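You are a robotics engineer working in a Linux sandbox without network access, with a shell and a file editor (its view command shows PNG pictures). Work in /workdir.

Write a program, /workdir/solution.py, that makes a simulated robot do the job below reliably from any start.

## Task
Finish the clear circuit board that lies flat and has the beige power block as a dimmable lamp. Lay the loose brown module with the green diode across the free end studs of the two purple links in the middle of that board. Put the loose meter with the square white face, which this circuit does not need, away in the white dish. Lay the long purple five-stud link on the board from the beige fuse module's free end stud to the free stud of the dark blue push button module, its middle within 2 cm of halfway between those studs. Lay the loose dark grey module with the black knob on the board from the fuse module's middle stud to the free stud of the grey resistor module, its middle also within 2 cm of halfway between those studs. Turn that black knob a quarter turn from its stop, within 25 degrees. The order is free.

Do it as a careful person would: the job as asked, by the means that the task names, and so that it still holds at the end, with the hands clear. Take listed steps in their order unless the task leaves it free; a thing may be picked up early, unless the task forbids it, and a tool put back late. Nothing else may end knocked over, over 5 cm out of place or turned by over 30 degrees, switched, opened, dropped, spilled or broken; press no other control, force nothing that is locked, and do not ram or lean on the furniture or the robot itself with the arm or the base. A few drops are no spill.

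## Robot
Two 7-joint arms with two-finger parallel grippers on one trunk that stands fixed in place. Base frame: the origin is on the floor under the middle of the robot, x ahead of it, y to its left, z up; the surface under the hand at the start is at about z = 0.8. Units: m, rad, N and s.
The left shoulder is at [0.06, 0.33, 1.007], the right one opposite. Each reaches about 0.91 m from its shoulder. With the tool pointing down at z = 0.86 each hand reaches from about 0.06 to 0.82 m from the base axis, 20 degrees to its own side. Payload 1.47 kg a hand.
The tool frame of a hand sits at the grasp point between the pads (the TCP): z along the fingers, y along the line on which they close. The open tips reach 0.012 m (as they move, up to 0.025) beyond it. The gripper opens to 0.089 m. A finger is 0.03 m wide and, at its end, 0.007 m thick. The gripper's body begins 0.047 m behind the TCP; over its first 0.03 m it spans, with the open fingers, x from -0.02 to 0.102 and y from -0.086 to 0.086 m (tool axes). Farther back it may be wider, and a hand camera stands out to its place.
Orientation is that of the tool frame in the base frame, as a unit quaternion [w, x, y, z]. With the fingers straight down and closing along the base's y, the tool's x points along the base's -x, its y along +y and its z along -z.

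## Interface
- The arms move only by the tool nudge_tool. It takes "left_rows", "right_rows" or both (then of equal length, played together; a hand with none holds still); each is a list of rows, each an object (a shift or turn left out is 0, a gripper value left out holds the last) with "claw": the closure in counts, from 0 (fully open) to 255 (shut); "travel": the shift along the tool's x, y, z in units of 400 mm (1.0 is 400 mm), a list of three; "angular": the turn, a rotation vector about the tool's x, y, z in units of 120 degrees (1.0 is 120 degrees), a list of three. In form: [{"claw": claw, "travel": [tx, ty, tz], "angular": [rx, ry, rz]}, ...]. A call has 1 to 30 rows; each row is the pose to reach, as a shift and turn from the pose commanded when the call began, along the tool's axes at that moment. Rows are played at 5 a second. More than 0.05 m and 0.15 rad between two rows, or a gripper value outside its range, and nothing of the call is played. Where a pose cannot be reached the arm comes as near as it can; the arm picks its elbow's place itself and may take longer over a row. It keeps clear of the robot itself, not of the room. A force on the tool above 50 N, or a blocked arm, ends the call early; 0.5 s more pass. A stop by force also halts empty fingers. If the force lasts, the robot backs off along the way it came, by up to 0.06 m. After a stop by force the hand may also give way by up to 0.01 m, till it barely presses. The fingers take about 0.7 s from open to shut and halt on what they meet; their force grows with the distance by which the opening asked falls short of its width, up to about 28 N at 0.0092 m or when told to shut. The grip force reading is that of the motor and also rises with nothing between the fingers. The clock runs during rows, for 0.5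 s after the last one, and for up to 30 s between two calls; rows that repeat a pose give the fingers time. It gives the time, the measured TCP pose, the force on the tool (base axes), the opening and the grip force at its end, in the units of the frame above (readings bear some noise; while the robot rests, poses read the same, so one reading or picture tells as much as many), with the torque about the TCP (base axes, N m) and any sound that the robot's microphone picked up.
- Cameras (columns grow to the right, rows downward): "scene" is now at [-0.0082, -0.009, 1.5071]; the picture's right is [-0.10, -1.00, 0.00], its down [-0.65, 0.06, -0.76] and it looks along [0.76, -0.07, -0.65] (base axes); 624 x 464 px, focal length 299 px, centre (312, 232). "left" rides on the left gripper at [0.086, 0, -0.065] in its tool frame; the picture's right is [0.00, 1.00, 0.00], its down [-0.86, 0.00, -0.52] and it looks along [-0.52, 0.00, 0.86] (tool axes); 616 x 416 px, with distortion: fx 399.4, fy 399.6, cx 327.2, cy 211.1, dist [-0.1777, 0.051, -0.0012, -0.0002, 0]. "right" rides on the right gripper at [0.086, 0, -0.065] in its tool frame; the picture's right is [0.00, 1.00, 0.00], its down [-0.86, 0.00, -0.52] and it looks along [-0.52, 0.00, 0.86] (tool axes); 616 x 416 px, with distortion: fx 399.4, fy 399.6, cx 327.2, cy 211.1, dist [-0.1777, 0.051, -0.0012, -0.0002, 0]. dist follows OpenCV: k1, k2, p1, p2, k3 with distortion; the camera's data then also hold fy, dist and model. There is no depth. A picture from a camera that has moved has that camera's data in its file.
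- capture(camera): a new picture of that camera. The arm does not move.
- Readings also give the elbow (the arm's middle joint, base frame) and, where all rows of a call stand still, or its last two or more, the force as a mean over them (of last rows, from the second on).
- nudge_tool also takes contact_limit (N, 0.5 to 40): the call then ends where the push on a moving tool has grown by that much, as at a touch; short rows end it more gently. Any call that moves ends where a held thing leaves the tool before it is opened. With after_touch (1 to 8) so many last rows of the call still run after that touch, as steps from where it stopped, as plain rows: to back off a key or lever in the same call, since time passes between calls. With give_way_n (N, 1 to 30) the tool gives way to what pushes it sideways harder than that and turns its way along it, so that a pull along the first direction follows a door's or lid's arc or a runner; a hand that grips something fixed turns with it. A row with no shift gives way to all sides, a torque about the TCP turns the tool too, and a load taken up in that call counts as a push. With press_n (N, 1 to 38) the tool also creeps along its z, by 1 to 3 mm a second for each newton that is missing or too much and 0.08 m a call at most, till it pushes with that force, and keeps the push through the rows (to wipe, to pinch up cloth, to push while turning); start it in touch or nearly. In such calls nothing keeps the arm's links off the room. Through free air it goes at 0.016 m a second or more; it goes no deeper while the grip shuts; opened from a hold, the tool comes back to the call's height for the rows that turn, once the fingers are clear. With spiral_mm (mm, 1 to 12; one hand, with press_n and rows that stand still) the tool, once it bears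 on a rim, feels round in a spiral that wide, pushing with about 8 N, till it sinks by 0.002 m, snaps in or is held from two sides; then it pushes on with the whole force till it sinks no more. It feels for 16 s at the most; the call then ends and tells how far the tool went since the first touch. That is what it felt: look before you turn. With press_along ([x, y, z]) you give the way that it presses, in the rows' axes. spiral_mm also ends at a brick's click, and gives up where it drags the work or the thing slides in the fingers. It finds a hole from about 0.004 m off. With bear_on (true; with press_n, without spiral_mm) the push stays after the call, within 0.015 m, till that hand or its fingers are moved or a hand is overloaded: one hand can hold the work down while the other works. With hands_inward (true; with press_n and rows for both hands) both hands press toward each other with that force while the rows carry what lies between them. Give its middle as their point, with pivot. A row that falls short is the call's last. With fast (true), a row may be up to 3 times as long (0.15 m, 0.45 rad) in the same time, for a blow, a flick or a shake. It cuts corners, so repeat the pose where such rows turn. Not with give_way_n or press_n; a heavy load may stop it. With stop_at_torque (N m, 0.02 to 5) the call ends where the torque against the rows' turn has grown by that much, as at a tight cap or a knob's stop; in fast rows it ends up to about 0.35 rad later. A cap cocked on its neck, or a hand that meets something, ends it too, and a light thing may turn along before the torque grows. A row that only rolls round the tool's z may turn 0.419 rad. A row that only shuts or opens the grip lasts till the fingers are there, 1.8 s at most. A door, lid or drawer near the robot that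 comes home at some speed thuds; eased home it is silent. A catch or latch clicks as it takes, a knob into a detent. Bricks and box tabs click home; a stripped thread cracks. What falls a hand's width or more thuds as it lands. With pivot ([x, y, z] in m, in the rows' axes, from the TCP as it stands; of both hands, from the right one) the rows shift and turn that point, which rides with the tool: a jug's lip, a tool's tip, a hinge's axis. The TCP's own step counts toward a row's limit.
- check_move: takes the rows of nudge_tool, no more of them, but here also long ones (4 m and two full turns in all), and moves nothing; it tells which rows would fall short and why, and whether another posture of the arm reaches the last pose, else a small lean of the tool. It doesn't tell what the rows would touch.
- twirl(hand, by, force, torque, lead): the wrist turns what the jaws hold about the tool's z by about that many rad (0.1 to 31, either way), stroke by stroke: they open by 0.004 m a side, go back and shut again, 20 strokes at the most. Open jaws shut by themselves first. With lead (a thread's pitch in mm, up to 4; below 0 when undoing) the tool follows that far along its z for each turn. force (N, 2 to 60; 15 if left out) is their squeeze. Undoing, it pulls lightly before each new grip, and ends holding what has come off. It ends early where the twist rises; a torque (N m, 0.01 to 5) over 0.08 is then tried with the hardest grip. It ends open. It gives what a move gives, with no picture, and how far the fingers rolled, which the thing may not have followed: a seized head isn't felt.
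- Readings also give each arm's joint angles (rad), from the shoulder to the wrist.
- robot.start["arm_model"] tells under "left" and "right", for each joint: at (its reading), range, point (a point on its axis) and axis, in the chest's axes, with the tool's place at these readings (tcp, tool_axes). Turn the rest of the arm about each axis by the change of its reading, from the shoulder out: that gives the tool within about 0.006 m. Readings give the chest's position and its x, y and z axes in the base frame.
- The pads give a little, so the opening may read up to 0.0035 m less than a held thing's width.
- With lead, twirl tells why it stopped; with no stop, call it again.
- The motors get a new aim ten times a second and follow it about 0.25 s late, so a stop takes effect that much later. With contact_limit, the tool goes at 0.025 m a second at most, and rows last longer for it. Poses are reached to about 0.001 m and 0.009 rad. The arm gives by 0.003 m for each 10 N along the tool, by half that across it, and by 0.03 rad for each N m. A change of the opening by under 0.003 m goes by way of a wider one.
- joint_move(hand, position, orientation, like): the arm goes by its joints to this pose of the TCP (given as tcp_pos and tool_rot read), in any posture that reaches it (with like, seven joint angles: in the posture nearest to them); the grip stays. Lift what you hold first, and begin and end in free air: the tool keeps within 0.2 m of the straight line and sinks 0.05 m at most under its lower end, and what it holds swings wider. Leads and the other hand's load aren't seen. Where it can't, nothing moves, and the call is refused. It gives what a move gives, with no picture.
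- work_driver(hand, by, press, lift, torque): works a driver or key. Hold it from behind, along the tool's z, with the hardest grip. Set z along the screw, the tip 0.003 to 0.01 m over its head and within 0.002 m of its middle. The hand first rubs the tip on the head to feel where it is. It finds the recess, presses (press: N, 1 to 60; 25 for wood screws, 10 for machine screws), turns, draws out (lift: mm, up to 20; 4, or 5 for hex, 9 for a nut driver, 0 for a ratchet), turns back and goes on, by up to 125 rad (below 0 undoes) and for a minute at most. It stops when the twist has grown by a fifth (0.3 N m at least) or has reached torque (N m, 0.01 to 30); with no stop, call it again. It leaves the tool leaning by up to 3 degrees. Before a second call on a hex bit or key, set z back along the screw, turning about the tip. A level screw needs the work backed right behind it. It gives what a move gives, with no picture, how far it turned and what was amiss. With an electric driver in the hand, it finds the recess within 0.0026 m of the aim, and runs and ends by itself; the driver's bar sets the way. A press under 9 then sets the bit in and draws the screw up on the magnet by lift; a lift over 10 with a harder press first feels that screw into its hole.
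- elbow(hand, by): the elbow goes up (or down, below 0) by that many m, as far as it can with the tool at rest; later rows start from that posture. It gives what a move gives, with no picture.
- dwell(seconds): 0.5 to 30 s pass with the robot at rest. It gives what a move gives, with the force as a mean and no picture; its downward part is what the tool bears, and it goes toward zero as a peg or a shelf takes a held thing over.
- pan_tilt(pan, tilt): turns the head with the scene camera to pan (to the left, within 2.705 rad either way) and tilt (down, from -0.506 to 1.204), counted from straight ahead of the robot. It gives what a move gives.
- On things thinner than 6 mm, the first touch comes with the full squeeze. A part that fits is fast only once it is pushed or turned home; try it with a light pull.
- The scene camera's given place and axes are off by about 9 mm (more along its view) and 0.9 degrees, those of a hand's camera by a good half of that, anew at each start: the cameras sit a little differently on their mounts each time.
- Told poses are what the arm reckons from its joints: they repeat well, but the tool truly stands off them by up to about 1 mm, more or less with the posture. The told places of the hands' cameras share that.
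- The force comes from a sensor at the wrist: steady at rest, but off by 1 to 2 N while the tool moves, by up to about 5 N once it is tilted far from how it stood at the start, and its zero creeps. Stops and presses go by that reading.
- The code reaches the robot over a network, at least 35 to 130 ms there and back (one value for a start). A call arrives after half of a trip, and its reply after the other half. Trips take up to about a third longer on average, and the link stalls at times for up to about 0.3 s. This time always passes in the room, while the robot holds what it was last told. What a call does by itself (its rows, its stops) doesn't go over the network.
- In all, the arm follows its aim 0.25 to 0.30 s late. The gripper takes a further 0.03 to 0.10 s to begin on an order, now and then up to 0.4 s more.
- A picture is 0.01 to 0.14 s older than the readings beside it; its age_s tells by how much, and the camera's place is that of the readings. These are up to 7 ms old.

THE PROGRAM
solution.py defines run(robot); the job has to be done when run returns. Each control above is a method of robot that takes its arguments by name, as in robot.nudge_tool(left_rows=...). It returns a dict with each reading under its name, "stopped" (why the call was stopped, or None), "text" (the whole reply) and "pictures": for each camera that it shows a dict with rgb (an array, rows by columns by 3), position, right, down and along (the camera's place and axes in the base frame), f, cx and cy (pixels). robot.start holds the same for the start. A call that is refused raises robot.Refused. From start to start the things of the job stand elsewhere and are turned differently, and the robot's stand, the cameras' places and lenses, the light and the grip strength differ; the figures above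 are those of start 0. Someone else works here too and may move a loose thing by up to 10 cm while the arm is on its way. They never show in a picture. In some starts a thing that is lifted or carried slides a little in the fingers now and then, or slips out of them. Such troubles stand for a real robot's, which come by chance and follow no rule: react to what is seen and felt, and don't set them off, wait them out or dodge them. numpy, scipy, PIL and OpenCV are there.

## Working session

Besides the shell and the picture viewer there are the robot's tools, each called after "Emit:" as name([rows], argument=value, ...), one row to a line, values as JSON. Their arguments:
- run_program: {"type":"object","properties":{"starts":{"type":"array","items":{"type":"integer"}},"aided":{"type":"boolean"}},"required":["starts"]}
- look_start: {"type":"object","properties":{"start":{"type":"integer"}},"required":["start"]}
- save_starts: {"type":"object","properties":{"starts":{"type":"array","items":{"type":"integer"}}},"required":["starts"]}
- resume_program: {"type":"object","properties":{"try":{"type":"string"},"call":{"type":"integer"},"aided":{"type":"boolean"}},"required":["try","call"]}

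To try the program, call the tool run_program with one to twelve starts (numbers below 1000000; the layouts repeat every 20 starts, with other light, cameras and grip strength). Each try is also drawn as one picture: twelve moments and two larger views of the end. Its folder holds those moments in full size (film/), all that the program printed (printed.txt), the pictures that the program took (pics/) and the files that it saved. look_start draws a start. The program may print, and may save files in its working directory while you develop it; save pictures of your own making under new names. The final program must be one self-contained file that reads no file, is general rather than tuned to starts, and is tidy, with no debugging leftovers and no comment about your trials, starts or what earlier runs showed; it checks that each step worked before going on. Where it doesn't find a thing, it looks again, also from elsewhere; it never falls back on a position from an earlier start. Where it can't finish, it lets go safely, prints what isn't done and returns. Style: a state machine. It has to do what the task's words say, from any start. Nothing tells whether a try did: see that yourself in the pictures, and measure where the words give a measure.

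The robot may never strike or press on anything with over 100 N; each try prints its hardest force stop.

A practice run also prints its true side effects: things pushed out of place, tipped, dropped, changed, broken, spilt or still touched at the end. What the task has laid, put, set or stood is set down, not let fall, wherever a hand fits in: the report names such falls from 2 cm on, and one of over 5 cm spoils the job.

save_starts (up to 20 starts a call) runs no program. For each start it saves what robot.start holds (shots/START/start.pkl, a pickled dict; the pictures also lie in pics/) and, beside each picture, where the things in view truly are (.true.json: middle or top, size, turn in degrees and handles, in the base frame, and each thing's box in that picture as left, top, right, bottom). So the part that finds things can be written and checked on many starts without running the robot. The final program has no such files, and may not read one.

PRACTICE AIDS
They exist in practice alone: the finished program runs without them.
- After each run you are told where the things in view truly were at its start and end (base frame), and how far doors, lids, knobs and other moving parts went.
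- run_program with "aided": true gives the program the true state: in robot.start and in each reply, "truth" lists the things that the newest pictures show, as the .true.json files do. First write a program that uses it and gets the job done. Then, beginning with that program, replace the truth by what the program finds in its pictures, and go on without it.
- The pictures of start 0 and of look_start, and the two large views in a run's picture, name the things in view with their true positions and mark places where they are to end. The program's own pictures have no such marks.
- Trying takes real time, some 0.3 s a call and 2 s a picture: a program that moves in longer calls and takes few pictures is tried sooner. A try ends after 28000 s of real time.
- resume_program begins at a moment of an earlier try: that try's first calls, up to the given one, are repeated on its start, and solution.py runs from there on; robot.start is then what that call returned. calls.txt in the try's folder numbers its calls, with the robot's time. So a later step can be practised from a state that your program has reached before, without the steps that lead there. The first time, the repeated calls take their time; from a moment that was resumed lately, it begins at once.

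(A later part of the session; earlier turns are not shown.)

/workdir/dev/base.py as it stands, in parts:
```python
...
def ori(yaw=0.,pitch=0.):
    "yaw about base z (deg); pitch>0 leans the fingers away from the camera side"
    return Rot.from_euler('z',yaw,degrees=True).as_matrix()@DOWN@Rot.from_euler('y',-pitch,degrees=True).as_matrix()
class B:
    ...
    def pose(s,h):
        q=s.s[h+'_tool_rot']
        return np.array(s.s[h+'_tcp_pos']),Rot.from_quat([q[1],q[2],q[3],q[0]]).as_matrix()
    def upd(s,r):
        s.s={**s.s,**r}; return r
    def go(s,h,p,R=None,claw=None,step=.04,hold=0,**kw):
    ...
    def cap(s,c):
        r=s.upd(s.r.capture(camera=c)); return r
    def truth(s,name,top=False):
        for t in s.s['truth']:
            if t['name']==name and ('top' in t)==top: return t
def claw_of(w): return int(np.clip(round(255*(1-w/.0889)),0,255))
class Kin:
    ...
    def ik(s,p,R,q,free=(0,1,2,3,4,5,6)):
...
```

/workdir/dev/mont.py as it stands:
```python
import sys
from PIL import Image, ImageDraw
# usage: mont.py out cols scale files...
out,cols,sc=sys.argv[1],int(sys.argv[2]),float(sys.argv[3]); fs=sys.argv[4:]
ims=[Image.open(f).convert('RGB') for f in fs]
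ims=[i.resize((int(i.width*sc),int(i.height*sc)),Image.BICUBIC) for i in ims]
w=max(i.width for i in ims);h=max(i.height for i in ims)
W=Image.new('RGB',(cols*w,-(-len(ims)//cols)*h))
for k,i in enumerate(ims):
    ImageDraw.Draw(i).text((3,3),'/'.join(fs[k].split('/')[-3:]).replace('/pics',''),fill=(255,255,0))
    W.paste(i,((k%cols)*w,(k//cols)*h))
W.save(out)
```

```bash
cd /workdir; tail -16 runs/003_start5/calls.txt; P=runs/003_start5/pics; python3 dev/mont.py dev/a.png 3 1 $P/004_right.png $P/007_right.png $P/032_right.png $P/034_right.png $P/041_right.png $P/044_right.png $P/046_right.png $P/062_left.png $P/064_left.png $P/074_left.png $P/076_left.png $P/087_left.png
cat dev/base.py - > solution.py <<'E'
def run(robot):
    b=B(robot); h='left'; name='green diode module'
    def show():
        b.cap(h); print('   ',b.truth(name))
    show()
    p,R=b.pose(h)
    r=b.go(h,[p[0],p[1],.8415],step=.001,contact_limit=1.5); print([l for l in r['text'].split('\n') if not l.startswith(('left','right','chest'))]); show()
    r=b.upd(robot.nudge_tool(left_rows=[dict(claw=claw_of(.026))]*3)); print([l for l in r['text'].split('\n') if not l.startswith(('left','right','chest'))]); show()
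    p,R=b.pose(h)
    b.go(h,p+[0,0,.06],step=.02); show()
E
```

```text
62 55.2 s nudge_tool
63 55.2 s capture
64 60.3 s nudge_tool
65 60.3 s capture
66 61.8 s nudge_tool
67 61.8 s capture
68 63.8 s nudge_tool
69 63.9 s capture
70 66.1 s nudge_tool
71 66.2 s capture
72 67.6 s nudge_tool
73 67.6 s capture
74 69.1 s nudge_tool
75 69.1 s capture
76 70.3 s nudge_tool
77 70.4 s capture
```

View /workdir/dev/a.png

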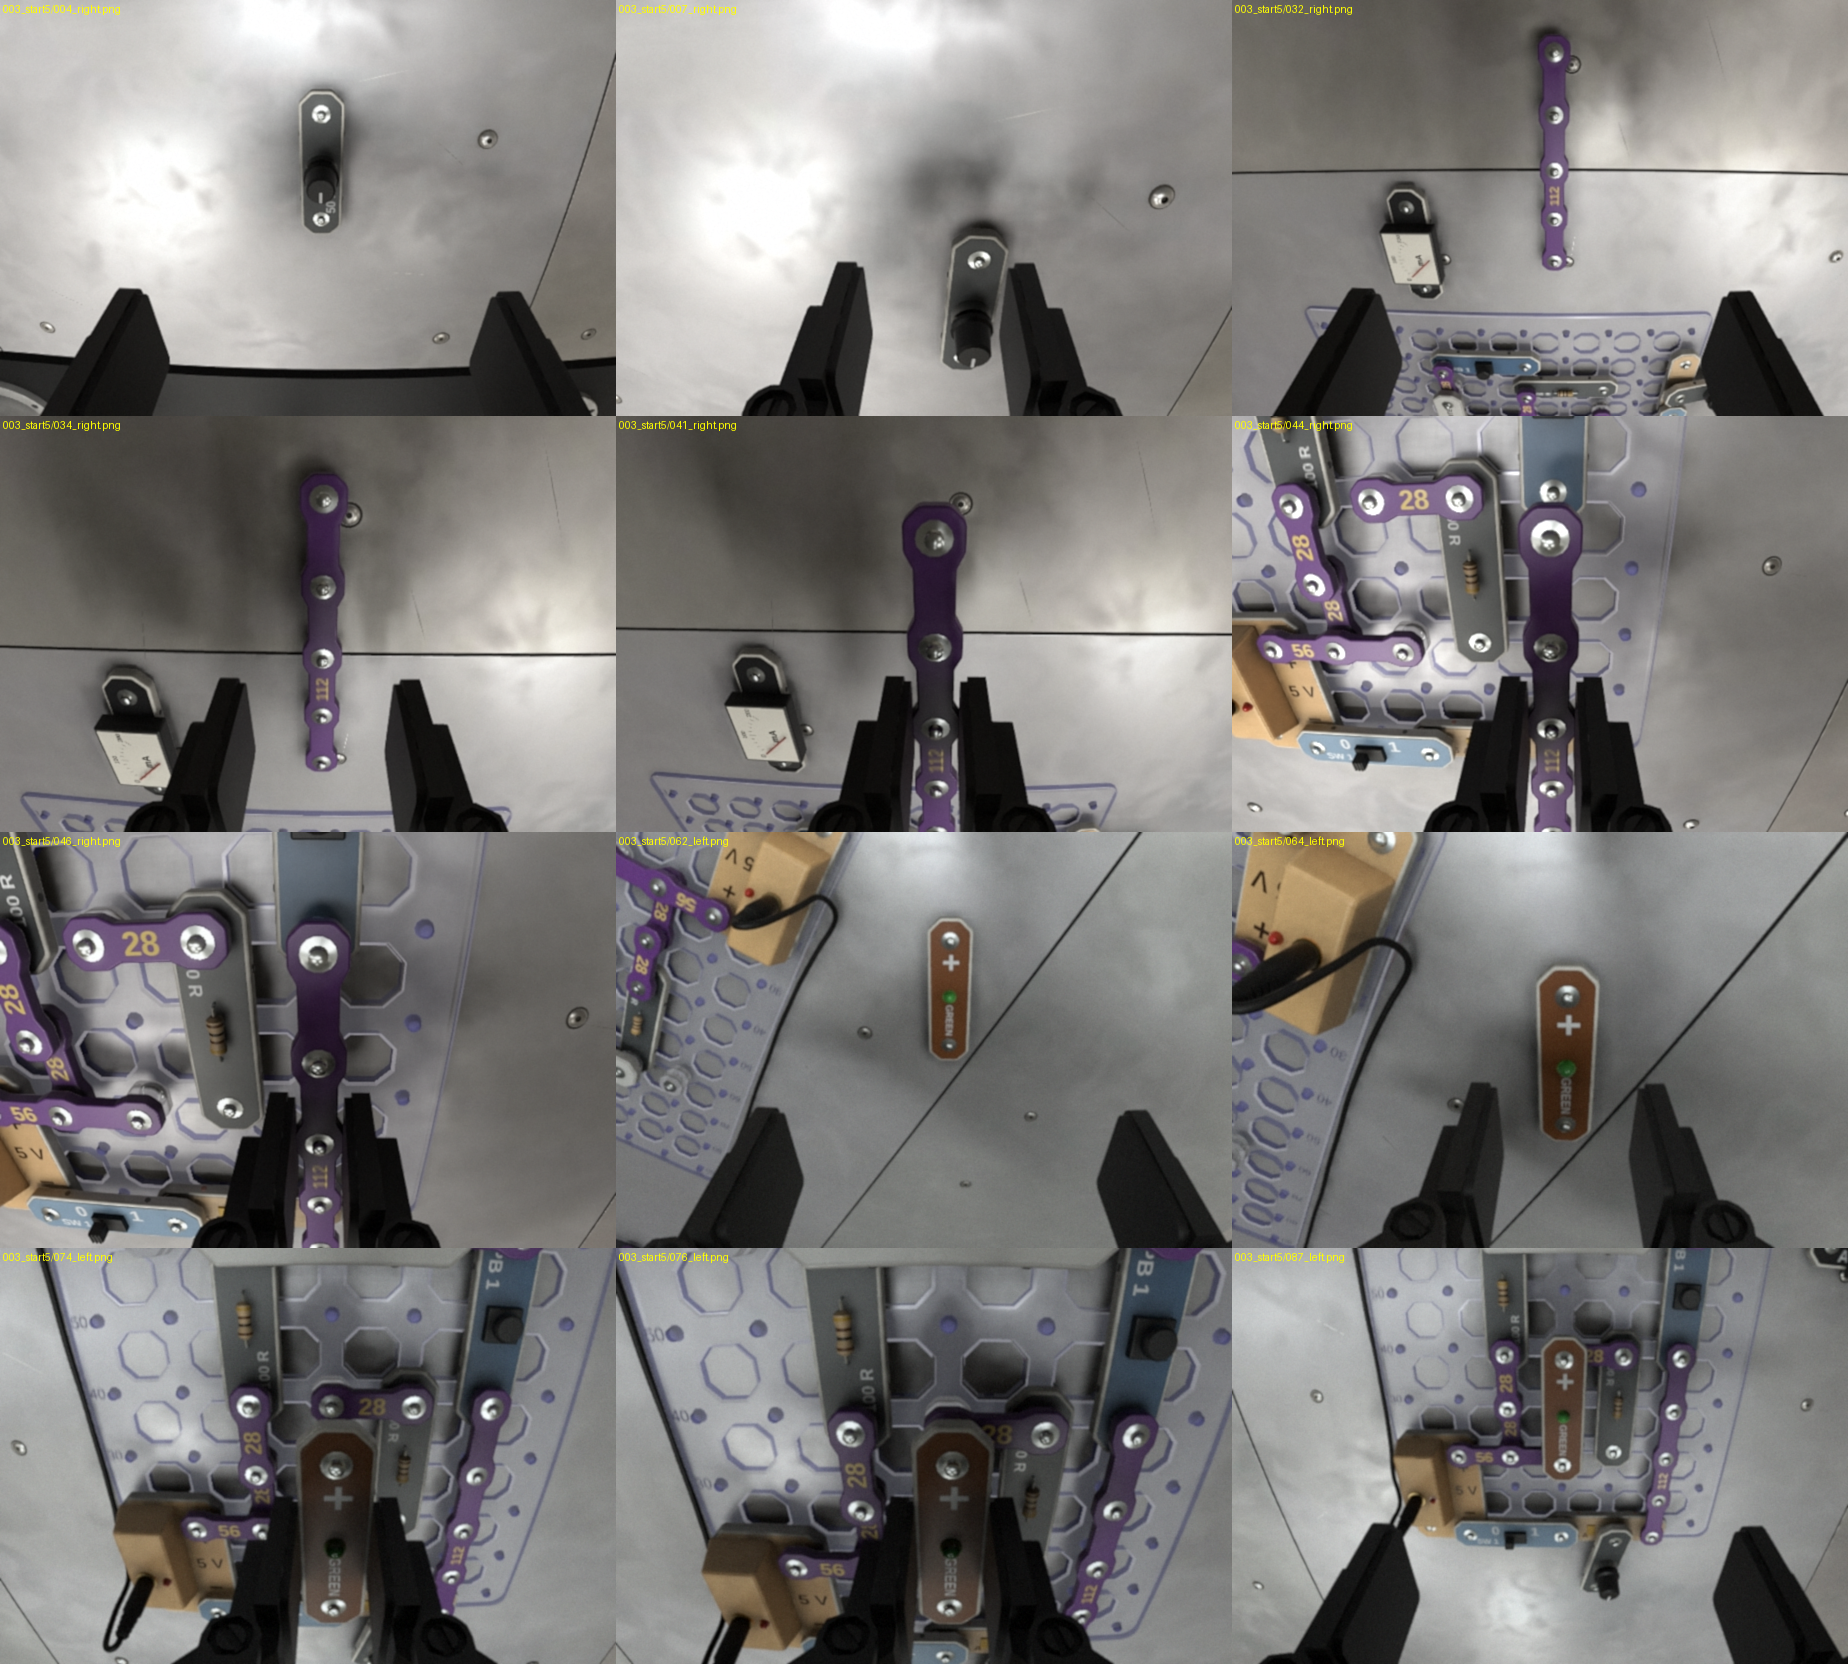

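Emit:
resume_program(try="003_start5", call=66, aided=true)

```text
start 5: the program ran to its end; ended at 67 s after 7 calls; force stops 0; side effects: harm booked: snapped (long link, law snap: 0 to 1); picture: runs/004_start5/film.png
truly, at the start (base frame, m): green diode module middle [0.563, 0.169, 0.805], turned 31.0 degrees; middle diode gap top [0.606, -0.001, 0.818], turned -90.0 degrees; meter module middle [0.692, -0.154, 0.809], turned -90.0 degrees; weighing dish top [0.42, -0.36, 0.802], turned 34.0 degrees; five-stud link middle [0.614, -0.203, 0.805], turned -90.0 degrees; flat circuit board middle [0.648, -0.001, 0.804], turned -90.0 degrees; speed control module middle [0.42, -0.06, 0.806], turned 0.0 degrees; speed knob middle [0.42, -0.06, 0.821], turned to 0.0 degrees (shut 0.0, open 180.0); power plug middle [0.557, 0.08, 0.839], turned -90.0 degrees; slide switch middle [0.523, 0.03, 0.825], slid to 0.0 (shut 0.0, open 0.006); slide switch module middle [0.523, 0.027, 0.816], turned -90.0 degrees; power block middle [0.551, 0.069, 0.817], turned -90.0 degrees; fuse module middle [0.522, -0.029, 0.809], turned -90.0 degrees; three-stud link middle [0.579, 0.027, 0.816], turned -90.0 degrees; weighing dish middle [0.42, -0.36, 0.807], turned 34.0 degrees; two-stud link middle [0.593, 0.027, 0.809], turned 0.0 degrees
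truly, at the end (base frame, m): green diode module middle [0.606, -0.002, 0.826], turned 180.0 degrees; middle diode gap top [0.607, 0.0, 0.818], turned -90.0 degrees; meter module middle [0.692, -0.154, 0.809], turned -90.0 degrees; weighing dish top [0.42, -0.36, 0.802], turned 34.0 degrees; five-stud link middle [0.579, -0.056, 0.816], turned 0.0 degrees; flat circuit board middle [0.649, 0.0, 0.804], turned -90.0 degrees; speed control module middle [0.496, -0.029, 0.815], turned -8.0 degrees; speed knob middle [0.492, -0.03, 0.829], turned to -0.0 degrees (shut 0.0, open 180.0); two-stud link middle [0.635, -0.014, 0.816], turned -90.0 degrees; two-stud link middle [0.621, 0.028, 0.816], turned 0.0 degrees; three-stud link middle [0.579, 0.028, 0.816], turned -90.0 degrees; resistor module middle [0.607, -0.028, 0.81], turned 180.0 degrees; clear spacer middle [0.635, 0.0, 0.809], turned -90.0 degrees; two-stud link middle [0.593, 0.028, 0.809], turned 0.0 degrees; power plug middle [0.557, 0.08, 0.839], turned -90.0 degrees; resistor module middle [0.663, 0.028, 0.81], turned 0.0 degrees
truly, parts that move: speed knob turns from 0 (shut) to 180 (open) degrees: 0 at the start, 0 to 0 on the way, -0 at the end; slide switch slides from 0 (shut) to 6 (open) mm: 0 at the start, 0 to 0 on the way, 0 at the end; push button slides from 0 (shut) to 2 (open) mm: -0 at the start, -0 to -0 on the way, -0 at the end
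    {'name': 'green diode module', 'centre': [0.606, -0.001, 0.832], 'size': [0.077, 0.021, 0.011], 'yaw': 180.0, 'tilt': 0, 'foot_top_z': [0.826, 0.837]}
t=64.4 go left [ 0.6054 -0.0013  0.8415] err [0.9 0.  4.8] rot 0.0 w 0.0208 gf 28.2 F [-0.1, -0.1, 1.1] T [0.0, -0.03, -0.01] q [0.761, 0.716, -0.302, 1.401, 0.23, 1.058, 0.415] el [0.2371, 0.183, 1.1952] stop stopped in row 10 (left hand): the force on the tool changed by as much as was asked; the commanded pose now lies on the row's line, as far along as the tool got pics []
['t: 64.4', 'head pan, tilt: [-0.127, 1.014]', "stopped in row 10 (left hand): the force on the tool changed by as much as was asked; the commanded pose now lies on the row's line, as far along as the tool got"]
    {'name': 'green diode module', 'centre': [0.606, -0.002, 0.826], 'size': [0.077, 0.021, 0.011], 'yaw': 180.0, 'tilt': 0, 'foot_top_z': [0.82, 0.831]}
['t: 65.9', 'head pan, tilt: [-0.127, 1.014]']
    {'name': 'green diode module', 'centre': [0.606, -0.002, 0.826], 'size': [0.077, 0.021, 0.011], 'yaw': 180.0, 'tilt': 0, 'foot_top_z': [0.82, 0.831]}
t=67.2 go left [ 0.606  -0.001   0.9059] err [0.3 0.4 0.1] rot 0.2 w 0.0264 gf 0.1 F [0.1, 0.0, -0.2] T [0.0, 0.01, -0.01] q [0.757, 0.654, -0.309, 1.325, 0.206, 1.19, 0.44] el [0.23, 0.1921, 1.209] stop None pics []
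    {'name': 'green diode module', 'centre': [0.606, -0.002, 0.826], 'size': [0.077, 0.021, 0.011], 'yaw': 180.0, 'tilt': 0, 'foot_top_z': [0.82, 0.831]}
```

```bash
cd /workdir; cat >> dev/base.py <<'E'
class X(B):
    def __init__(s,robot):
        B.__init__(s,robot); s.K={h:Kin(robot.start,h) for h in ('left','right')}
    def jm(s,h,p,R):
        q,e=s.K[h].ik(np.array(p),R,[.3,0,0,1.7,0,1.5,0],free=(0,1,3,4,5,6))
        x=Rot.from_matrix(R).as_quat()
        r=s.upd(s.r.joint_move(hand=h,position=[float(v) for v in p],orientation=[x[3],*x[:3]],like=q.tolist()))
        print('jm',np.round(q,3),round(e,5),r['t'],r[h+'_joint angles'],r[h+'_tcp_pos'],r['stopped'])
    def show(s,h,*ns):
        s.cap(h)
        for n in ns:
            t=s.truth(n) or {}
            print('      ',n,*[t.get(k,'') for k in('centre','yaw','tilt','foot_top_z','now')])
    def claw(s,h,c,n=1):
        r=s.upd(s.r.nudge_tool(**{h+'_rows':[dict(claw=c)]*n})); print('claw',c,r['t'],r[h+'_width'],r[h+'_gripper_force'],r[h+'_contact_force'],r['stopped'])
    def extra(s,r): print([l for l in r['text'].split('\n') if not l.startswith(('left_','right_','chest','head pan'))])
    def over(s,h,name,yaw0,w=.04):
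        s.cap('scene'); t=s.truth(name); c=np.array(t['centre'])
        yaw=(t['yaw']-yaw0+90)%180-90+yaw0
        s.jm(h,[c[0],c[1],.92],ori(yaw))
        for k in range(3):
            s.show(h,name); t=s.truth(name); c1=np.array(t['centre'])
            if k and np.linalg.norm(c1-c)<.002: break
            c=c1; yaw=(t['yaw']-yaw0+90)%180-90+yaw0
            s.go(h,[c[0],c[1],.865],ori(yaw),claw=claw_of(w),hold=2)
        return c,yaw
E
cat dev/base.py - > solution.py <<'E'
def run(robot):
    b=X(robot); h='right'; N='speed control module'; Kn='speed knob'
    bc=np.array(b.truth('flat circuit board')['centre'])
    b.go('left',[.40,.35,1.10])
    c,yaw=b.over(h,N,180)
    b.go(h,[c[0],c[1],.841],ori(yaw+45),claw=claw_of(.03),hold=1); b.show(h,N,Kn)
    b.claw(h,255); b.show(h,N,Kn)
    b.go(h,[c[0],c[1],.841],ori(yaw+15),hold=1); b.show(h,N,Kn)
    b.go(h,[c[0],c[1],.841],ori(yaw-15),hold=1); b.show(h,N,Kn)
    b.go(h,[c[0],c[1],.841],ori(yaw-45),hold=1); b.show(h,N,Kn)
    b.claw(h,claw_of(.03)); b.show(h,N,Kn)
    b.go(h,[c[0],c[1],.88],ori(yaw)); b.show(h,N,Kn)
    c,yaw=b.over(h,N,180)
    b.go(h,[c[0],c[1],.8265],ori(yaw),step=.015,hold=1); b.claw(h,255); b.show(h,N,Kn)
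    b.go(h,[c[0],c[1],.86],ori(yaw),step=.02)
    g=bc[:2]+[-.098,-.028]
    for d in [(0,0),(0,.002),(.003,0),(0,-.004),(0,0)]:
        x,y=g+d
        b.go(h,[x,y,.86],ori(180),step=.02,hold=1)
        b.go(h,[x,y,.845],ori(180),step=.02,hold=1); b.show(h,N,Kn,'fuse module')
        b.go(h,[x,y,.834],ori(180),step=.001,contact_limit=1.5); b.show(h,N)
        b.claw(h,claw_of(.03)); b.upd(robot.dwell(seconds=3)); b.show(h,N,Kn)
        b.claw(h,255); b.show(h,N,Kn)
    b.claw(h,claw_of(.03))
    b.go(h,[x,y,.90],ori(180)); b.show(h,N,Kn)
    N='meter module'
    c,yaw=b.over(h,N,91,.06)
    b.go(h,[c[0],c[1],.865],ori(180),hold=1); b.show(h,N)
    b.go(h,[c[0]+.002,c[1],.833],ori(180),step=.01,hold=1); b.show(h,N)
    b.claw(h,255); b.show(h,N)
    b.go(h,[c[0],c[1],.87],ori(180),hold=1); b.show(h,N)
    b.cap('scene'); t=b.truth('weighing dish'); c=t['centre']; yaw=(t['yaw']+90-180+90)%180-90+180
    b.go(h,[c[0],c[1],.87],ori(yaw),step=.02,hold=1); b.show(h,N,'weighing dish')
    b.go(h,[c[0],c[1],.83],ori(yaw),step=.002,contact_limit=2); b.show(h,N,'weighing dish')
    b.claw(h,claw_of(.045)); b.show(h,N)
    b.go(h,[c[0],c[1],.92],ori(yaw)); b.show(h,N,'weighing dish')
    b.go(h,[c[0],c[1]+.12,.84],ori(180),claw=255)
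    b.go(h,[c[0],c[1]+.12,.82],ori(180),step=.001,contact_limit=2); b.cap(h)
    b.go(h,[c[0],c[1]+.12,.845],ori(180,-30),claw=255)
    b.go(h,[c[0],c[1]+.12,.82],ori(180,-30),step=.001,contact_limit=2); b.cap(h)
    b.go(h,[c[0],c[1]+.12,.95],ori(180)); b.cap('scene')
E
```

```text
(no output)
```

Emit:
run_program(starts=[17], aided=true)

```text
start 17: the program crashed; ended at 98 s after 96 calls; force stops 0; side effects: meter is still touched; picture: runs/005_start17/film.png
truly, at the start (base frame, m): green diode module middle [0.544, 0.19, 0.805], turned 114.0 degrees; middle diode gap top [0.606, -0.001, 0.818], turned -90.0 degrees; meter module middle [0.692, -0.154, 0.809], turned -90.0 degrees; weighing dish top [0.479, -0.18, 0.802], turned 178.0 degrees; five-stud link middle [0.629, -0.185, 0.805], turned -90.0 degrees; flat circuit board middle [0.648, -0.001, 0.804], turned -90.0 degrees; speed control module middle [0.42, -0.06, 0.806], turned 0.0 degrees; speed knob middle [0.42, -0.06, 0.821], turned to 0.0 degrees (shut 0.0, open 180.0); weighing dish middle [0.479, -0.18, 0.807], turned 178.0 degrees; power plug middle [0.557, 0.08, 0.839], turned -90.0 degrees; slide switch middle [0.523, 0.03, 0.825], slid to 0.0 (shut 0.0, open 0.006); slide switch module middle [0.523, 0.027, 0.816], turned -90.0 degrees; power block middle [0.551, 0.069, 0.817], turned -90.0 degrees; fuse module middle [0.522, -0.029, 0.809], turned -90.0 degrees; three-stud link middle [0.579, 0.027, 0.816], turned -90.0 degrees; two-stud link middle [0.593, 0.027, 0.809], turned 0.0 degrees
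truly, at the end (base frame, m): green diode module middle [0.544, 0.19, 0.805], turned 114.0 degrees; middle diode gap top [0.606, -0.001, 0.818], turned -90.0 degrees; meter module middle [0.69, -0.156, 0.844], turned -90.0 degrees; weighing dish top [0.479, -0.18, 0.802], turned 178.0 degrees; five-stud link middle [0.629, -0.185, 0.805], turned -90.0 degrees; flat circuit board middle [0.648, -0.001, 0.804], turned -90.0 degrees; speed control module middle [0.551, -0.029, 0.819], turned 0.0 degrees; speed knob middle [0.551, -0.031, 0.834], turned to 19.3 degrees (shut 0.0, open 180.0); meter needle middle [0.685, -0.15, 0.851], turned to 0.0 degrees (shut 0.0, open 95.0); push button middle [0.662, -0.057, 0.818], slid to -0.0 (shut 0.0, open 0.002); push button module middle [0.662, -0.057, 0.809], turned 180.0 degrees; two-stud link middle [0.69, -0.043, 0.816], turned -90.0 degrees; clear spacer middle [0.69, -0.029, 0.809], turned -90.0 degrees; two-stud link middle [0.634, -0.015, 0.816], turned -90.0 degrees; white diode module middle [0.69, -0.001, 0.826], turned -90.0 degrees; resistor module middle [0.606, -0.029, 0.81], turned 180.0 degrees
truly, parts that move: speed knob turns from 0 (shut) to 180 (open) degrees: 0 at the start, 0 to 19.6 on the way, 19.3 at the end; slide switch slides from 0 (shut) to 6 (open) mm: 0 at the start, 0 to 0 on the way, 0 at the end; push button slides from 0 (shut) to 2 (open) mm: -0 at the start, -0 to -0 on the way, -0 at the end; meter needle turns from 0 (shut) to 95 (open) degrees: 0 at the start, 0 to 0 on the way, 0 at the end
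.0213 21.9 [0.1, 0.8, 0.1] None
       speed control module [0.551, -0.029, 0.819] 0.0 6 [0.812, 0.826] 
       speed knob [0.551, -0.031, 0.834]    19.3
claw 169 84.7 0.0304 0.0 [0.2, 0.5, 0.0] None
t=85.8 go right [ 0.55  -0.029  0.9  ] err [ 0.  -0.4 -0.3] rot 0.3 w 0.0299 gf 0.0 F [0.2, 0.4, -0.2] T [-0.07, 0.02, -0.01] q [0.449, 0.41, 0.119, 1.7, -0.054, 1.035, 0.583] el [0.2059, -0.253, 1.2551] stop None pics []
       speed control module [0.551, -0.029, 0.819] 0.0 7 [0.812, 0.827] 
       speed knob [0.551, -0.031, 0.834]    19.3
jm [0.272 0.706 0.    1.17  0.    1.265 1.842] 0.0 88.2 [0.276, 0.712, -0.009, 1.162, 0.01, 1.271, 1.84] [0.6923, -0.1543, 0.9193] None
       meter module [0.692, -0.154, 0.809] -90.0 0 [0.8, 0.819] 
t=89.8 go right [ 0.692 -0.154  0.865] err [0.1 0.4 0.9] rot 0.5 w 0.06 gf 0.1 F [0.2, 0.4, 0.0] T [-0.08, 0.03, 0.01] q [0.283, 0.74, -0.014, 1.269, 0.005, 1.129, 1.836] el [0.2868, -0.2649, 1.1883] stop None pics []
       meter module [0.692, -0.154, 0.809] -90.0 0 [0.8, 0.819] 
t=93.3 go right [ 0.692 -0.154  0.865] err [-0.1 -0.5  0. ] rot 0.3 w 0.0604 gf 0.0 F [0.3, 0.3, 0.0] T [-0.05, 0.05, 0.0] q [0.106, 0.761, 0.251, 1.257, -0.192, 1.15, 0.37] el [0.296, -0.292, 1.1841] stop None pics []
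       meter module [0.692, -0.154, 0.809] -90.0 0 [0.8, 0.819] 
t=95.1 go right [ 0.694 -0.154  0.833] err [ 0.  -0.1  0. ] rot 0.4 w 0.06 gf 0.2 F [0.2, 0.2, -0.1] T [-0.05, 0.03, 0.0] q [0.108, 0.798, 0.243, 1.292, -0.199, 1.072, 0.377] el [0.302, -0.2911, 1.175] stop None pics []
       meter module [0.692, -0.154, 0.809] -90.0 0 [0.8, 0.819] 
claw 255 96.8 0.0367 22.2 [-0.9, 0.4, 3.3] None
       meter module [0.693, -0.154, 0.809] -90.0 0 [0.8, 0.819] 
t=98.1 go right [ 0.692 -0.154  0.87 ] err [ 0.1 -0.4 -1.3] rot 0.2 w 0.0367 gf 21.6 F [0.3, 0.4, -0.4] T [-0.06, 0.04, 0.0] q [0.108, 0.756, 0.248, 1.257, -0.187, 1.152, 0.368] el [0.295, -0.291, 1.186] stop None pics []
       meter module [0.69, -0.155, 0.844] -90.0 0 [0.834, 0.854] 
Traceback (most recent call last):
  File "solution.py", line 115, in run
    b.cap('scene'); t=b.truth('weighing dish'); c=t['centre']; yaw=(t['yaw']+90-180+90)%180-90+180
                                                  ~^^^^^^^^^^
TypeError: 'NoneType' object is not subscriptable
```

```bash
cd /workdir; head -90 runs/005_start17/printed.txt | sed -e "s/ pics \[\]//; s/ q \[.*\] stop/ stop/; s/the force on the tool changed.*//; s/speed control //" | cut -c1-200; ls runs/005_start17/pics/*.png | xargs -n1 basename | tr '\n' ' '; head -16 runs/005_start17/calls.txt
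```

```text
t=2.0 go left [0.4  0.35 1.1 ] err [-0.6  0.7  0.2] rot 0.1 w 0.0887 gf 0.0 F [-0.3, -0.2, 0.3] T [0.03, -0.03, 0.0] stop None
jm [ 0.644 -0.011  0.     2.195  0.     0.957  0.644] 1e-05 6.6 [0.667, -0.012, -0.023, 2.196, -0.002, 0.956, 0.644] [0.4196, -0.0599, 0.9199] None
       module [0.42, -0.06, 0.806] 0.0 0 [0.8, 0.812] 
t=8.2 go right [ 0.42  -0.06   0.865] err [ 0.5 -0.1  0.5] rot 0.3 w 0.0399 gf 0.1 F [0.2, -0.1, 0.0] T [0.01, 0.03, 0.0] stop None
       module [0.42, -0.06, 0.806] 0.0 0 [0.8, 0.812] 
t=10.6 go right [ 0.42  -0.06   0.841] err [-0.3 -0.1 -1. ] rot 0.4 w 0.0299 gf 0.1 F [0.0, 0.2, 0.2] T [-0.03, 0.0, 0.0] stop None
       module [0.42, -0.06, 0.806] 0.0 0 [0.8, 0.812] 
       speed knob [0.42, -0.06, 0.821]    0.0
claw 255 12.1 0.0139 21.6 [0.1, 0.2, -0.1] None
       module [0.42, -0.061, 0.806] 0.0 1 [0.8, 0.812] 
       speed knob [0.42, -0.06, 0.821]    0.2
t=13.9 go right [ 0.42  -0.06   0.841] err [-0.3 -0.2  0.5] rot 0.3 w 0.0139 gf 21.7 F [0.0, 0.0, -0.2] T [0.0, 0.0, -0.01] stop None
       module [0.42, -0.061, 0.807] -28.0 1 [0.801, 0.813] 
       speed knob [0.421, -0.061, 0.822]    1.6
t=15.8 go right [ 0.42  -0.06   0.841] err [ 0.6  0.  -0.4] rot 0.2 w 0.0139 gf 21.4 F [0.0, -0.1, 0.1] T [0.01, 0.0, -0.01] stop None
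       module [0.421, -0.06, 0.806] -52.0 1 [0.8, 0.812] 
       speed knob [0.421, -0.06, 0.821]    7.7
t=17.8 go right [ 0.42  -0.06   0.841] err [-0.3 -0.2 -0.5] rot 0.2 w 0.0139 gf 22.2 F [-0.1, 0.0, 0.1] T [0.0, -0.02, 0.0] stop None
       module [0.42, -0.061, 0.806] -70.0 0 [0.8, 0.812] 
       speed knob [0.42, -0.061, 0.821]    19.6
claw 169 18.9 0.0304 0.1 [0.1, -0.1, -0.1] None
       module [0.42, -0.061, 0.806] -70.0 0 [0.8, 0.812] 
       speed knob [0.42, -0.061, 0.821]    19.6
t=21.1 go right [ 0.42 -0.06  0.88] err [-0.1  0.5  0.8] rot 0.4 w 0.0304 gf 0.0 F [-0.1, 0.1, -0.1] T [-0.02, -0.01, 0.0] stop None
       module [0.42, -0.061, 0.806] -70.0 0 [0.8, 0.812] 
       speed knob [0.42, -0.061, 0.821]    19.6
jm [ 0.642 -0.013  0.     2.198  0.     0.957  1.864] 0.0001 23.5 [0.642, -0.016, 0.0, 2.199, -0.003, 0.956, 1.869] [0.4196, -0.0612, 0.9206] None
       module [0.42, -0.061, 0.806] -70.0 0 [0.8, 0.812] 
t=25.1 go right [ 0.42  -0.061  0.865] err [-0.1  0.2 -1. ] rot 0.2 w 0.0405 gf 0.1 F [-0.1, 0.2, 0.1] T [-0.04, -0.01, 0.0] stop None
       module [0.42, -0.061, 0.806] -70.0 0 [0.8, 0.812] 
t=26.6 go right [ 0.42   -0.061   0.8265] err [0.3 0.  0.5] rot 0.2 w 0.0405 gf 0.0 F [-0.1, -0.1, -0.2] T [0.01, -0.02, -0.01] stop None
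claw 255 27.9 0.0213 22.0 [0.2, -0.2, -0.2] None
       module [0.421, -0.061, 0.806] -70.0 0 [0.8, 0.812] 
       speed knob [0.421, -0.061, 0.821]    19.6
t=29.0 go right [ 0.42  -0.061  0.86 ] err [ 0.2 -0.1  0.4] rot 0.5 w 0.0213 gf 22.2 F [0.0, -0.3, 0.0] T [0.02, -0.01, -0.01] stop None
t=31.9 go right [ 0.55  -0.029  0.86 ] err [ 0.2  0.4 -1.2] rot 0.4 w 0.0213 gf 21.7 F [0.1, -0.2, -0.2] T [0.03, 0.02, 0.0] stop None
t=32.9 go right [ 0.55  -0.029  0.845] err [-0.3  0.7  1. ] rot 0.3 w 0.0213 gf 21.7 F [0.0, -0.2, -0.5] T [0.02, -0.01, 0.0] stop None
       module [0.549, -0.029, 0.825] 0.0 0 [0.819, 0.831] 
       speed knob [0.549, -0.029, 0.84]    19.6
       fuse module [0.522, -0.029, 0.809] -90.0 0 [0.804, 0.814] 
t=35.4 go right [ 0.55  -0.029  0.834] err [-0.5  0.8  6. ] rot 0.3 w 0.0213 gf 22.0 F [0.1, -0.1, 0.6] T [0.02, 0.01, 0.0] stop stopped in row 9 (right hand): 
       module [0.55, -0.029, 0.819] 0.0 0 [0.813, 0.825] 
claw 169 37.0 0.0304 0.0 [0.0, -0.2, -0.1] None
       module [0.55, -0.029, 0.819] -1.0 2 [0.813, 0.826] 
       speed knob [0.55, -0.029, 0.834]    19.6
claw 255 41.7 0.0213 22.0 [0.1, -0.1, -0.2] None
       module [0.55, -0.029, 0.819] -1.0 2 [0.813, 0.826] 
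       speed knob [0.55, -0.029, 0.834]    19.6
t=43.1 go right [ 0.55  -0.027  0.86 ] err [0.3 0.  0.3] rot 0.4 w 0.0213 gf 21.5 F [0.2, -0.2, -0.7] T [0.03, 0.02, -0.01] stop None
t=44.1 go right [ 0.55  -0.027  0.845] err [-0.6 -0.5 -0.4] rot 0.4 w 0.0213 gf 22.2 F [0.1, 0.2, -0.4] T [-0.04, 0.0, 0.0] stop None
       module [0.55, -0.028, 0.824] 0.0 3 [0.817, 0.83] 
       speed knob [0.55, -0.028, 0.839]    19.6
       fuse module [0.522, -0.029, 0.809] -90.0 0 [0.804, 0.814] 
t=46.3 go right [ 0.55  -0.027  0.834] err [-0.2 -0.3  6.1] rot 0.3 w 0.0213 gf 21.7 F [-0.1, 0.0, 0.2] T [-0.01, -0.03, 0.0] stop stopped in row 7 (right hand): 
       module [0.55, -0.028, 0.819] -1.0 3 [0.813, 0.826] 
claw 169 47.5 0.0304 0.2 [0.0, -0.1, -0.1] None
       module [0.55, -0.028, 0.819] 0.0 0 [0.813, 0.825] 
       speed knob [0.55, -0.028, 0.834]    19.6
claw 255 52.2 0.0207 22.0 [0.1, -0.1, -0.2] None
       module [0.55, -0.028, 0.819] 0.0 0 [0.813, 0.825] 
       speed knob [0.55, -0.028, 0.834]    19.6
t=53.6 go right [ 0.553 -0.029  0.86 ] err [-0.1  0.2 -0.3] rot 0.3 w 0.0207 gf 21.7 F [-0.1, 0.1, -0.4] T [-0.02, -0.01, 0.01] stop None
t=54.6 go right [ 0.553 -0.029  0.845] err [ 0.1 -0.1 -0.1] rot 0.4 w 0.0207 gf 22.2 F [-0.1, 0.0, -0.2] T [0.0, 0.0, 0.0] stop None
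       module [0.553, -0.03, 0.824] 0.0 1 [0.818, 0.83] 
       speed knob [0.553, -0.03, 0.839]    19.6
       fuse module [0.522, -0.029, 0.809] -90.0 0 [0.804, 0.814] 
t=56.6 go right [ 0.553 -0.029  0.834] err [0.4 0.2 7.2] rot 0.4 w 0.0207 gf 21.9 F [0.0, -0.2, -0.3] T [0.03, -0.03, -0.01] stop stopped in row 6 (right hand): 
       module [0.553, -0.03, 0.82] 0.0 0 [0.814, 0.826] 
claw 169 57.8 0.0304 0.1 [0.0, -0.3, -0.5] None
       module [0.553, -0.03, 0.82] 0.0 0 [0.814, 0.826] 
       speed knob [0.553, -0.03, 0.836]    19.6
claw 255 63.0 0.0207 21.8 [0.1, 0.1, -0.2] None
       module [0.553, -0.03, 0.82] 0.0 0 [0.814, 0.826] 
       speed knob [0.553, -0.03, 0.835]    19.6
t=64.1 go right [ 0.55  -0.033  0.86 ] err [-0.8 -0.3  0.1] rot 0.3 w 0.0207 gf 21.9 F [-0.2, 0.0, -0.4] T [-0.01, -0.02, 0.0] stop None
t=65.2 go right [ 0.55  -0.033  0.845] err [0.6 0.1 0. ] rot 0.3 w 0.0207 gf 21.4 F [-0.1, -0.2, -0.1] T [0.02, -0.02, 0.0] stop None
       module [0.551, -0.034, 0.824] 0.0 0 [0.818, 0.83] 
       speed knob [0.551, -0.034, 0.84]    19.6
       fuse module [0.522, -0.029, 0.809] -90.0 0 [0.804, 0.814] 
t=67.4 go right [ 0.55  -0.033  0.834] err [0.4 0.2 7. ] rot 0.3 w 0.0207 gf 22.0 F [-0.4, 0.0, 0.3] T [-0.04, -0.01, 0.0] stop stopped in row 7 (right hand): 
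       module [0.55, -0.034, 0.82] 0.0 0 [0.814, 0.826] 
claw 169 68.5 0.0304 0.0 [-0.1, 0.3, 0.0] None
       module [0.551, -0.037, 0.819] -3.0 13 [0.81, 0.828] 
       speed knob [0.551, -0.04, 0.834]    19.6
claw 255 73.3 0.0216 22.2 [0.0, 0.2, 0.1] None
       module [0.551, -0.034, 0.82] 0.0 11 [0.812, 0.828] 
       speed knob [0.551, -0.037, 0.835]    19.5
t=74.5 go right [ 0.55  -0.029  0.86 ] err [-0.5 -1.   0. ] rot 0.4 w 0.0216 gf 22.2 F [-0.1, 0.3, -0.6] T [-0.05, -0.02, 0.0] stop None
t=75.5 go right [ 0.55  -0.029  0.845] err [-0.1  0.5 -0.1] rot 0.4 w 0.0216 gf 21.4 F [0.2, 0.4, -0.1] T [-0.06, 0.04, 0.0] stop None
       module [0.55, -0.03, 0.823] 0.0 11 [0.815, 0.831] 
000_left.png 000_right.png 000_scene.png 002_scene.png 004_right.png 007_right.png 009_right.png 011_right.png 014_right.png 016_right.png 018_right.png 021_right.png 023_right.png 024_scene.png 026_right.png 028_right.png 032_right.png 037_right.png 039_right.png 043_right.png 045_right.png 049_right.png 051_right.png 055_right.png 057_right.png 060_right.png 063_right.png 066_right.png 069_right.png 072_right.png 074_right.png 078_right.png 080_right.png 084_right.png 086_right.png 090_right.png 092_right.png 095_right.png 096_scene.png 098_right.png 100_right.png 103_right.png 105_right.png 107_right.png 109_right.png 110_scene.png 1 2.0 s nudge_tool
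2 2.1 s capture
3 6.6 s joint_move
4 6.7 s capture
5 8.2 s nudge_tool
6 8.3 s capture
7 10.6 s nudge_tool
8 10.7 s capture
9 12.1 s nudge_tool
10 12.2 s capture
11 13.9 s nudge_tool
12 14.0 s capture
13 15.8 s nudge_tool
14 15.9 s capture
15 17.8 s nudge_tool
16 17.9 s capture
```

```bash
cd /workdir; cat dev/base.py - > solution.py <<'E'
def run(robot):
    b=X(robot); h='right'; N='speed control module'; Kn='speed knob'
    bc=np.array(b.truth('flat circuit board')['centre']); dish=b.truth('weighing dish')
    b.go('left',[.40,.35,1.10])
    c,yaw=b.over(h,N,180)
    for pn,sg in [(3,1),(5,-1),(8,1)]:
        b.go(h,[c[0],c[1],.841],ori(yaw+45*sg),claw=claw_of(.03),hold=1); b.show(h,N,Kn)
        b.claw(h,255); b.show(h,N,Kn)
        rows=[{}]*6+[dict(angular=[0,0,sg*90/120*i/15]) for i in range(1,16)]; rows+=[rows[-1]]
        r=b.upd(robot.nudge_tool(right_rows=rows,press_n=pn)); b.extra(r); print(r['right_tcp_pos'],r['right_contact_force'],r['right_wrist_torque']); b.show(h,N,Kn)
        b.claw(h,claw_of(.03)); b.show(h,N,Kn)
        b.go(h,[c[0],c[1],.88],ori(yaw)); b.show(h,N,Kn)
    b.go(h,[c[0]-.03,c[1],.87],ori(yaw,-31),claw=0); b.show(h,N,Kn)
    b.go(h,[c[0]-.06,c[1],.86],ori(yaw,-31),claw=0); b.show(h,N,Kn)
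    b.go(h,[c[0],c[1],.86],ori(yaw-90),claw=0); b.show(h,N,Kn)
    b.go(h,[c[0],c[1],.96],ori(yaw),claw=0); b.show(h,N,Kn)
    N='meter module'
    c,yaw=b.over(h,N,91,.06)
    b.go(h,[c[0]-.08,c[1],.865],ori(180,-31),hold=1); b.show(h,N)
    R=ori(180,-30); off=-R@np.array([-.015,0,.024])
    b.go(h,np.array([c[0]+.002,c[1],.84])+off,R,hold=1); b.show(h,N)
    b.go(h,np.array([c[0]+.002,c[1],.8085])+off,R,step=.01,hold=1,claw=claw_of(.043)); b.show(h,N)
    b.claw(h,255); b.show(h,N)
    b.go(h,np.array([c[0]+.002,c[1],.84])+off,R,hold=1); b.show(h,N)
    t=dish; c=t['centre']; yaw=(t['yaw']+90-180+90)%180-90+180
    R=ori(yaw,-30); off=-R@np.array([-.015,0,.024])
    b.go(h,np.array([c[0],c[1],.84])+off,R,step=.02,hold=1); b.show(h,N,'weighing dish')
    b.go(h,np.array([c[0],c[1],.805])+off,R,step=.002,contact_limit=2); b.show(h,N,'weighing dish')
    b.claw(h,claw_of(.045)); b.show(h,N)
    b.go(h,[c[0],c[1],.92],R); b.show(h,N,'weighing dish')
    b.go(h,[c[0],c[1],.92],ori(180)); b.show(h,N,'weighing dish')
    for w in (0,.021,.045,.089):
      for pt in (0,-15,-30):
        b.go(h,[.42,-.0,.87],ori(180,pt),claw=claw_of(w),hold=3); b.cap(h)
        b.go(h,[.42,.02,.835],ori(180,pt))
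        b.go(h,[.42,.02,.808],ori(180,pt),step=.001,contact_limit=2)
    b.go(h,[.42,0,.95],ori(180)); b.cap('scene')
E
```

```text
(no output)
```

Emit:
run_program(starts=[17], aided=true)

```text
start 17: the program crashed; ended at 73 s after 64 calls; force stops 0; side effects: none; picture: runs/006_start17/film.png
truly, at the start (base frame, m): green diode module middle [0.544, 0.19, 0.805], turned 114.0 degrees; middle diode gap top [0.606, -0.001, 0.818], turned -90.0 degrees; meter module middle [0.692, -0.154, 0.809], turned -90.0 degrees; weighing dish top [0.479, -0.18, 0.802], turned 178.0 degrees; five-stud link middle [0.629, -0.185, 0.805], turned -90.0 degrees; flat circuit board middle [0.648, -0.001, 0.804], turned -90.0 degrees; speed control module middle [0.42, -0.06, 0.806], turned 0.0 degrees; speed knob middle [0.42, -0.06, 0.821], turned to 0.0 degrees (shut 0.0, open 180.0); weighing dish middle [0.479, -0.18, 0.807], turned 178.0 degrees; power plug middle [0.557, 0.08, 0.839], turned -90.0 degrees; slide switch middle [0.523, 0.03, 0.825], slid to 0.0 (shut 0.0, open 0.006); slide switch module middle [0.523, 0.027, 0.816], turned -90.0 degrees; power block middle [0.551, 0.069, 0.817], turned -90.0 degrees; fuse module middle [0.522, -0.029, 0.809], turned -90.0 degrees; three-stud link middle [0.579, 0.027, 0.816], turned -90.0 degrees; two-stud link middle [0.593, 0.027, 0.809], turned 0.0 degrees
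truly, at the end (base frame, m): green diode module middle [0.544, 0.19, 0.805], turned 114.0 degrees; middle diode gap top [0.606, -0.001, 0.818], turned -90.0 degrees; meter module middle [0.673, -0.217, 0.809], turned -91.0 degrees; weighing dish top [0.479, -0.18, 0.802], turned 178.0 degrees; five-stud link middle [0.629, -0.185, 0.805], turned -90.0 degrees; flat circuit board middle [0.648, -0.001, 0.804], turned -90.0 degrees; speed control module middle [0.422, -0.06, 0.806], turned -1.0 degrees; speed knob middle [0.422, -0.06, 0.821], turned to 90.1 degrees (shut 0.0, open 180.0); meter needle middle [0.668, -0.211, 0.817], turned to 0.0 degrees (shut 0.0, open 95.0); push button middle [0.662, -0.057, 0.818], slid to -0.0 (shut 0.0, open 0.002); push button module middle [0.662, -0.057, 0.809], turned 180.0 degrees; two-stud link middle [0.69, -0.043, 0.816], turned -90.0 degrees; weighing dish middle [0.479, -0.18, 0.807], turned 178.0 degrees; resistor module middle [0.606, -0.029, 0.81], turned 180.0 degrees; clear spacer middle [0.69, -0.029, 0.809], turned -90.0 degrees; two-stud link middle [0.634, -0.015, 0.816], turned -90.0 degrees
truly, parts that move: speed knob turns from 0 (shut) to 180 (open) degrees: 0 at the start, 0 to 90.1 on the way, 90.1 at the end; slide switch slides from 0 (shut) to 6 (open) mm: 0 at the start, 0 to 0 on the way, 0 at the end; push button slides from 0 (shut) to 2 (open) mm: -0 at the start, -0 to -0 on the way, -0 at the end; supply switch turns from -12 (shut) to 12 (open) degrees: -12 at the start, -12 to -12 on the way, -12 at the end; meter needle turns from 0 (shut) to 95 (open) degrees: 0 at the start, 0 to 0 on the way, 0 at the end
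231, -0.609, 0.166, 0.787] el [0.1841, -0.3061, 1.277] stop stopped in row 3 (right hand): the arm was blocked; the commanded pose is now the measured one pics []
       meter module [0.673, -0.217, 0.809] -91.0 0 [0.8, 0.819] 
t=68.5 go right [ 0.676  -0.217   0.8368] err [-52.6  26.2  24.3] rot 1.1 w 0.0428 gf 0.1 F [-0.2, 0.1, 0.1] T [-0.03, -0.02, -0.02] q [0.229, 0.288, -0.017, 2.199, -0.625, 0.178, 0.822] el [0.1902, -0.3011, 1.2731] stop stopped in row 3 (right hand): the arm was blocked (forearm on something outside); the commanded pose is now the measured one pics []
       meter module [0.673, -0.217, 0.809] -91.0 0 [0.8, 0.819] 
claw 255 69.9 0.0 17.6 [-0.1, 0.2, -0.1] None
       meter module [0.673, -0.217, 0.809] -91.0 0 [0.8, 0.819] 
t=71.8 go right [ 0.676  -0.217   0.8683] err [-33.6  27.1  -3.8] rot 0.8 w 0.0 gf 17.8 F [0.0, 0.1, 0.0] T [-0.03, 0.0, -0.03] q [0.211, 0.328, 0.002, 2.128, -0.59, 0.206, 0.777] el [0.2011, -0.2999, 1.267] stop stopped in row 3 (right hand): the arm was blocked (forearm on something outside); the commanded pose is now the measured one pics []
       meter module [0.673, -0.217, 0.809] -91.0 0 [0.8, 0.819] 
t=72.9 go right [ 0.479  -0.179   0.8683] err [157.7  -8.4  -3.7] rot 85.7 w 0.0 gf 18.2 F [0.0, 0.2, -0.1] T [-0.03, -0.01, -0.02] q [0.171, 0.316, 0.044, 2.155, -0.562, 0.183, 0.698] el [0.198, -0.304, 1.269] stop stopped in row 2 (right hand): the arm was blocked (forearm on something outside); the commanded pose is now the measured one pics []
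       meter module [0.673, -0.217, 0.809] -91.0 0 [0.8, 0.819] 
       weighing dish [0.479, -0.18, 0.807] 178.0 0 [0.8, 0.814] 
Traceback (most recent call last):
  File "solution.py", line 111, in run
    b.go(h,np.array([c[0],c[1],.805])+off,R,step=.002,contact_limit=2); b.show(h,N,'weighing dish')
    ~~~~^^^^^^^^^^^^^^^^^^^^^^^^^^^^^^^^^^^^^^^^^^^^^^^^^^^^^^^^^^^^^^
  File "solution.py", line 25, in go
    r=s.upd(s.r.nudge_tool(**{h+'_rows':rows},**kw))
            ~~~~~~~~~~~~~~^^^^^^^^^^^^^^^^^^^^^^^^^
Refused: the rows must be a list of 1 to 30 entries
```

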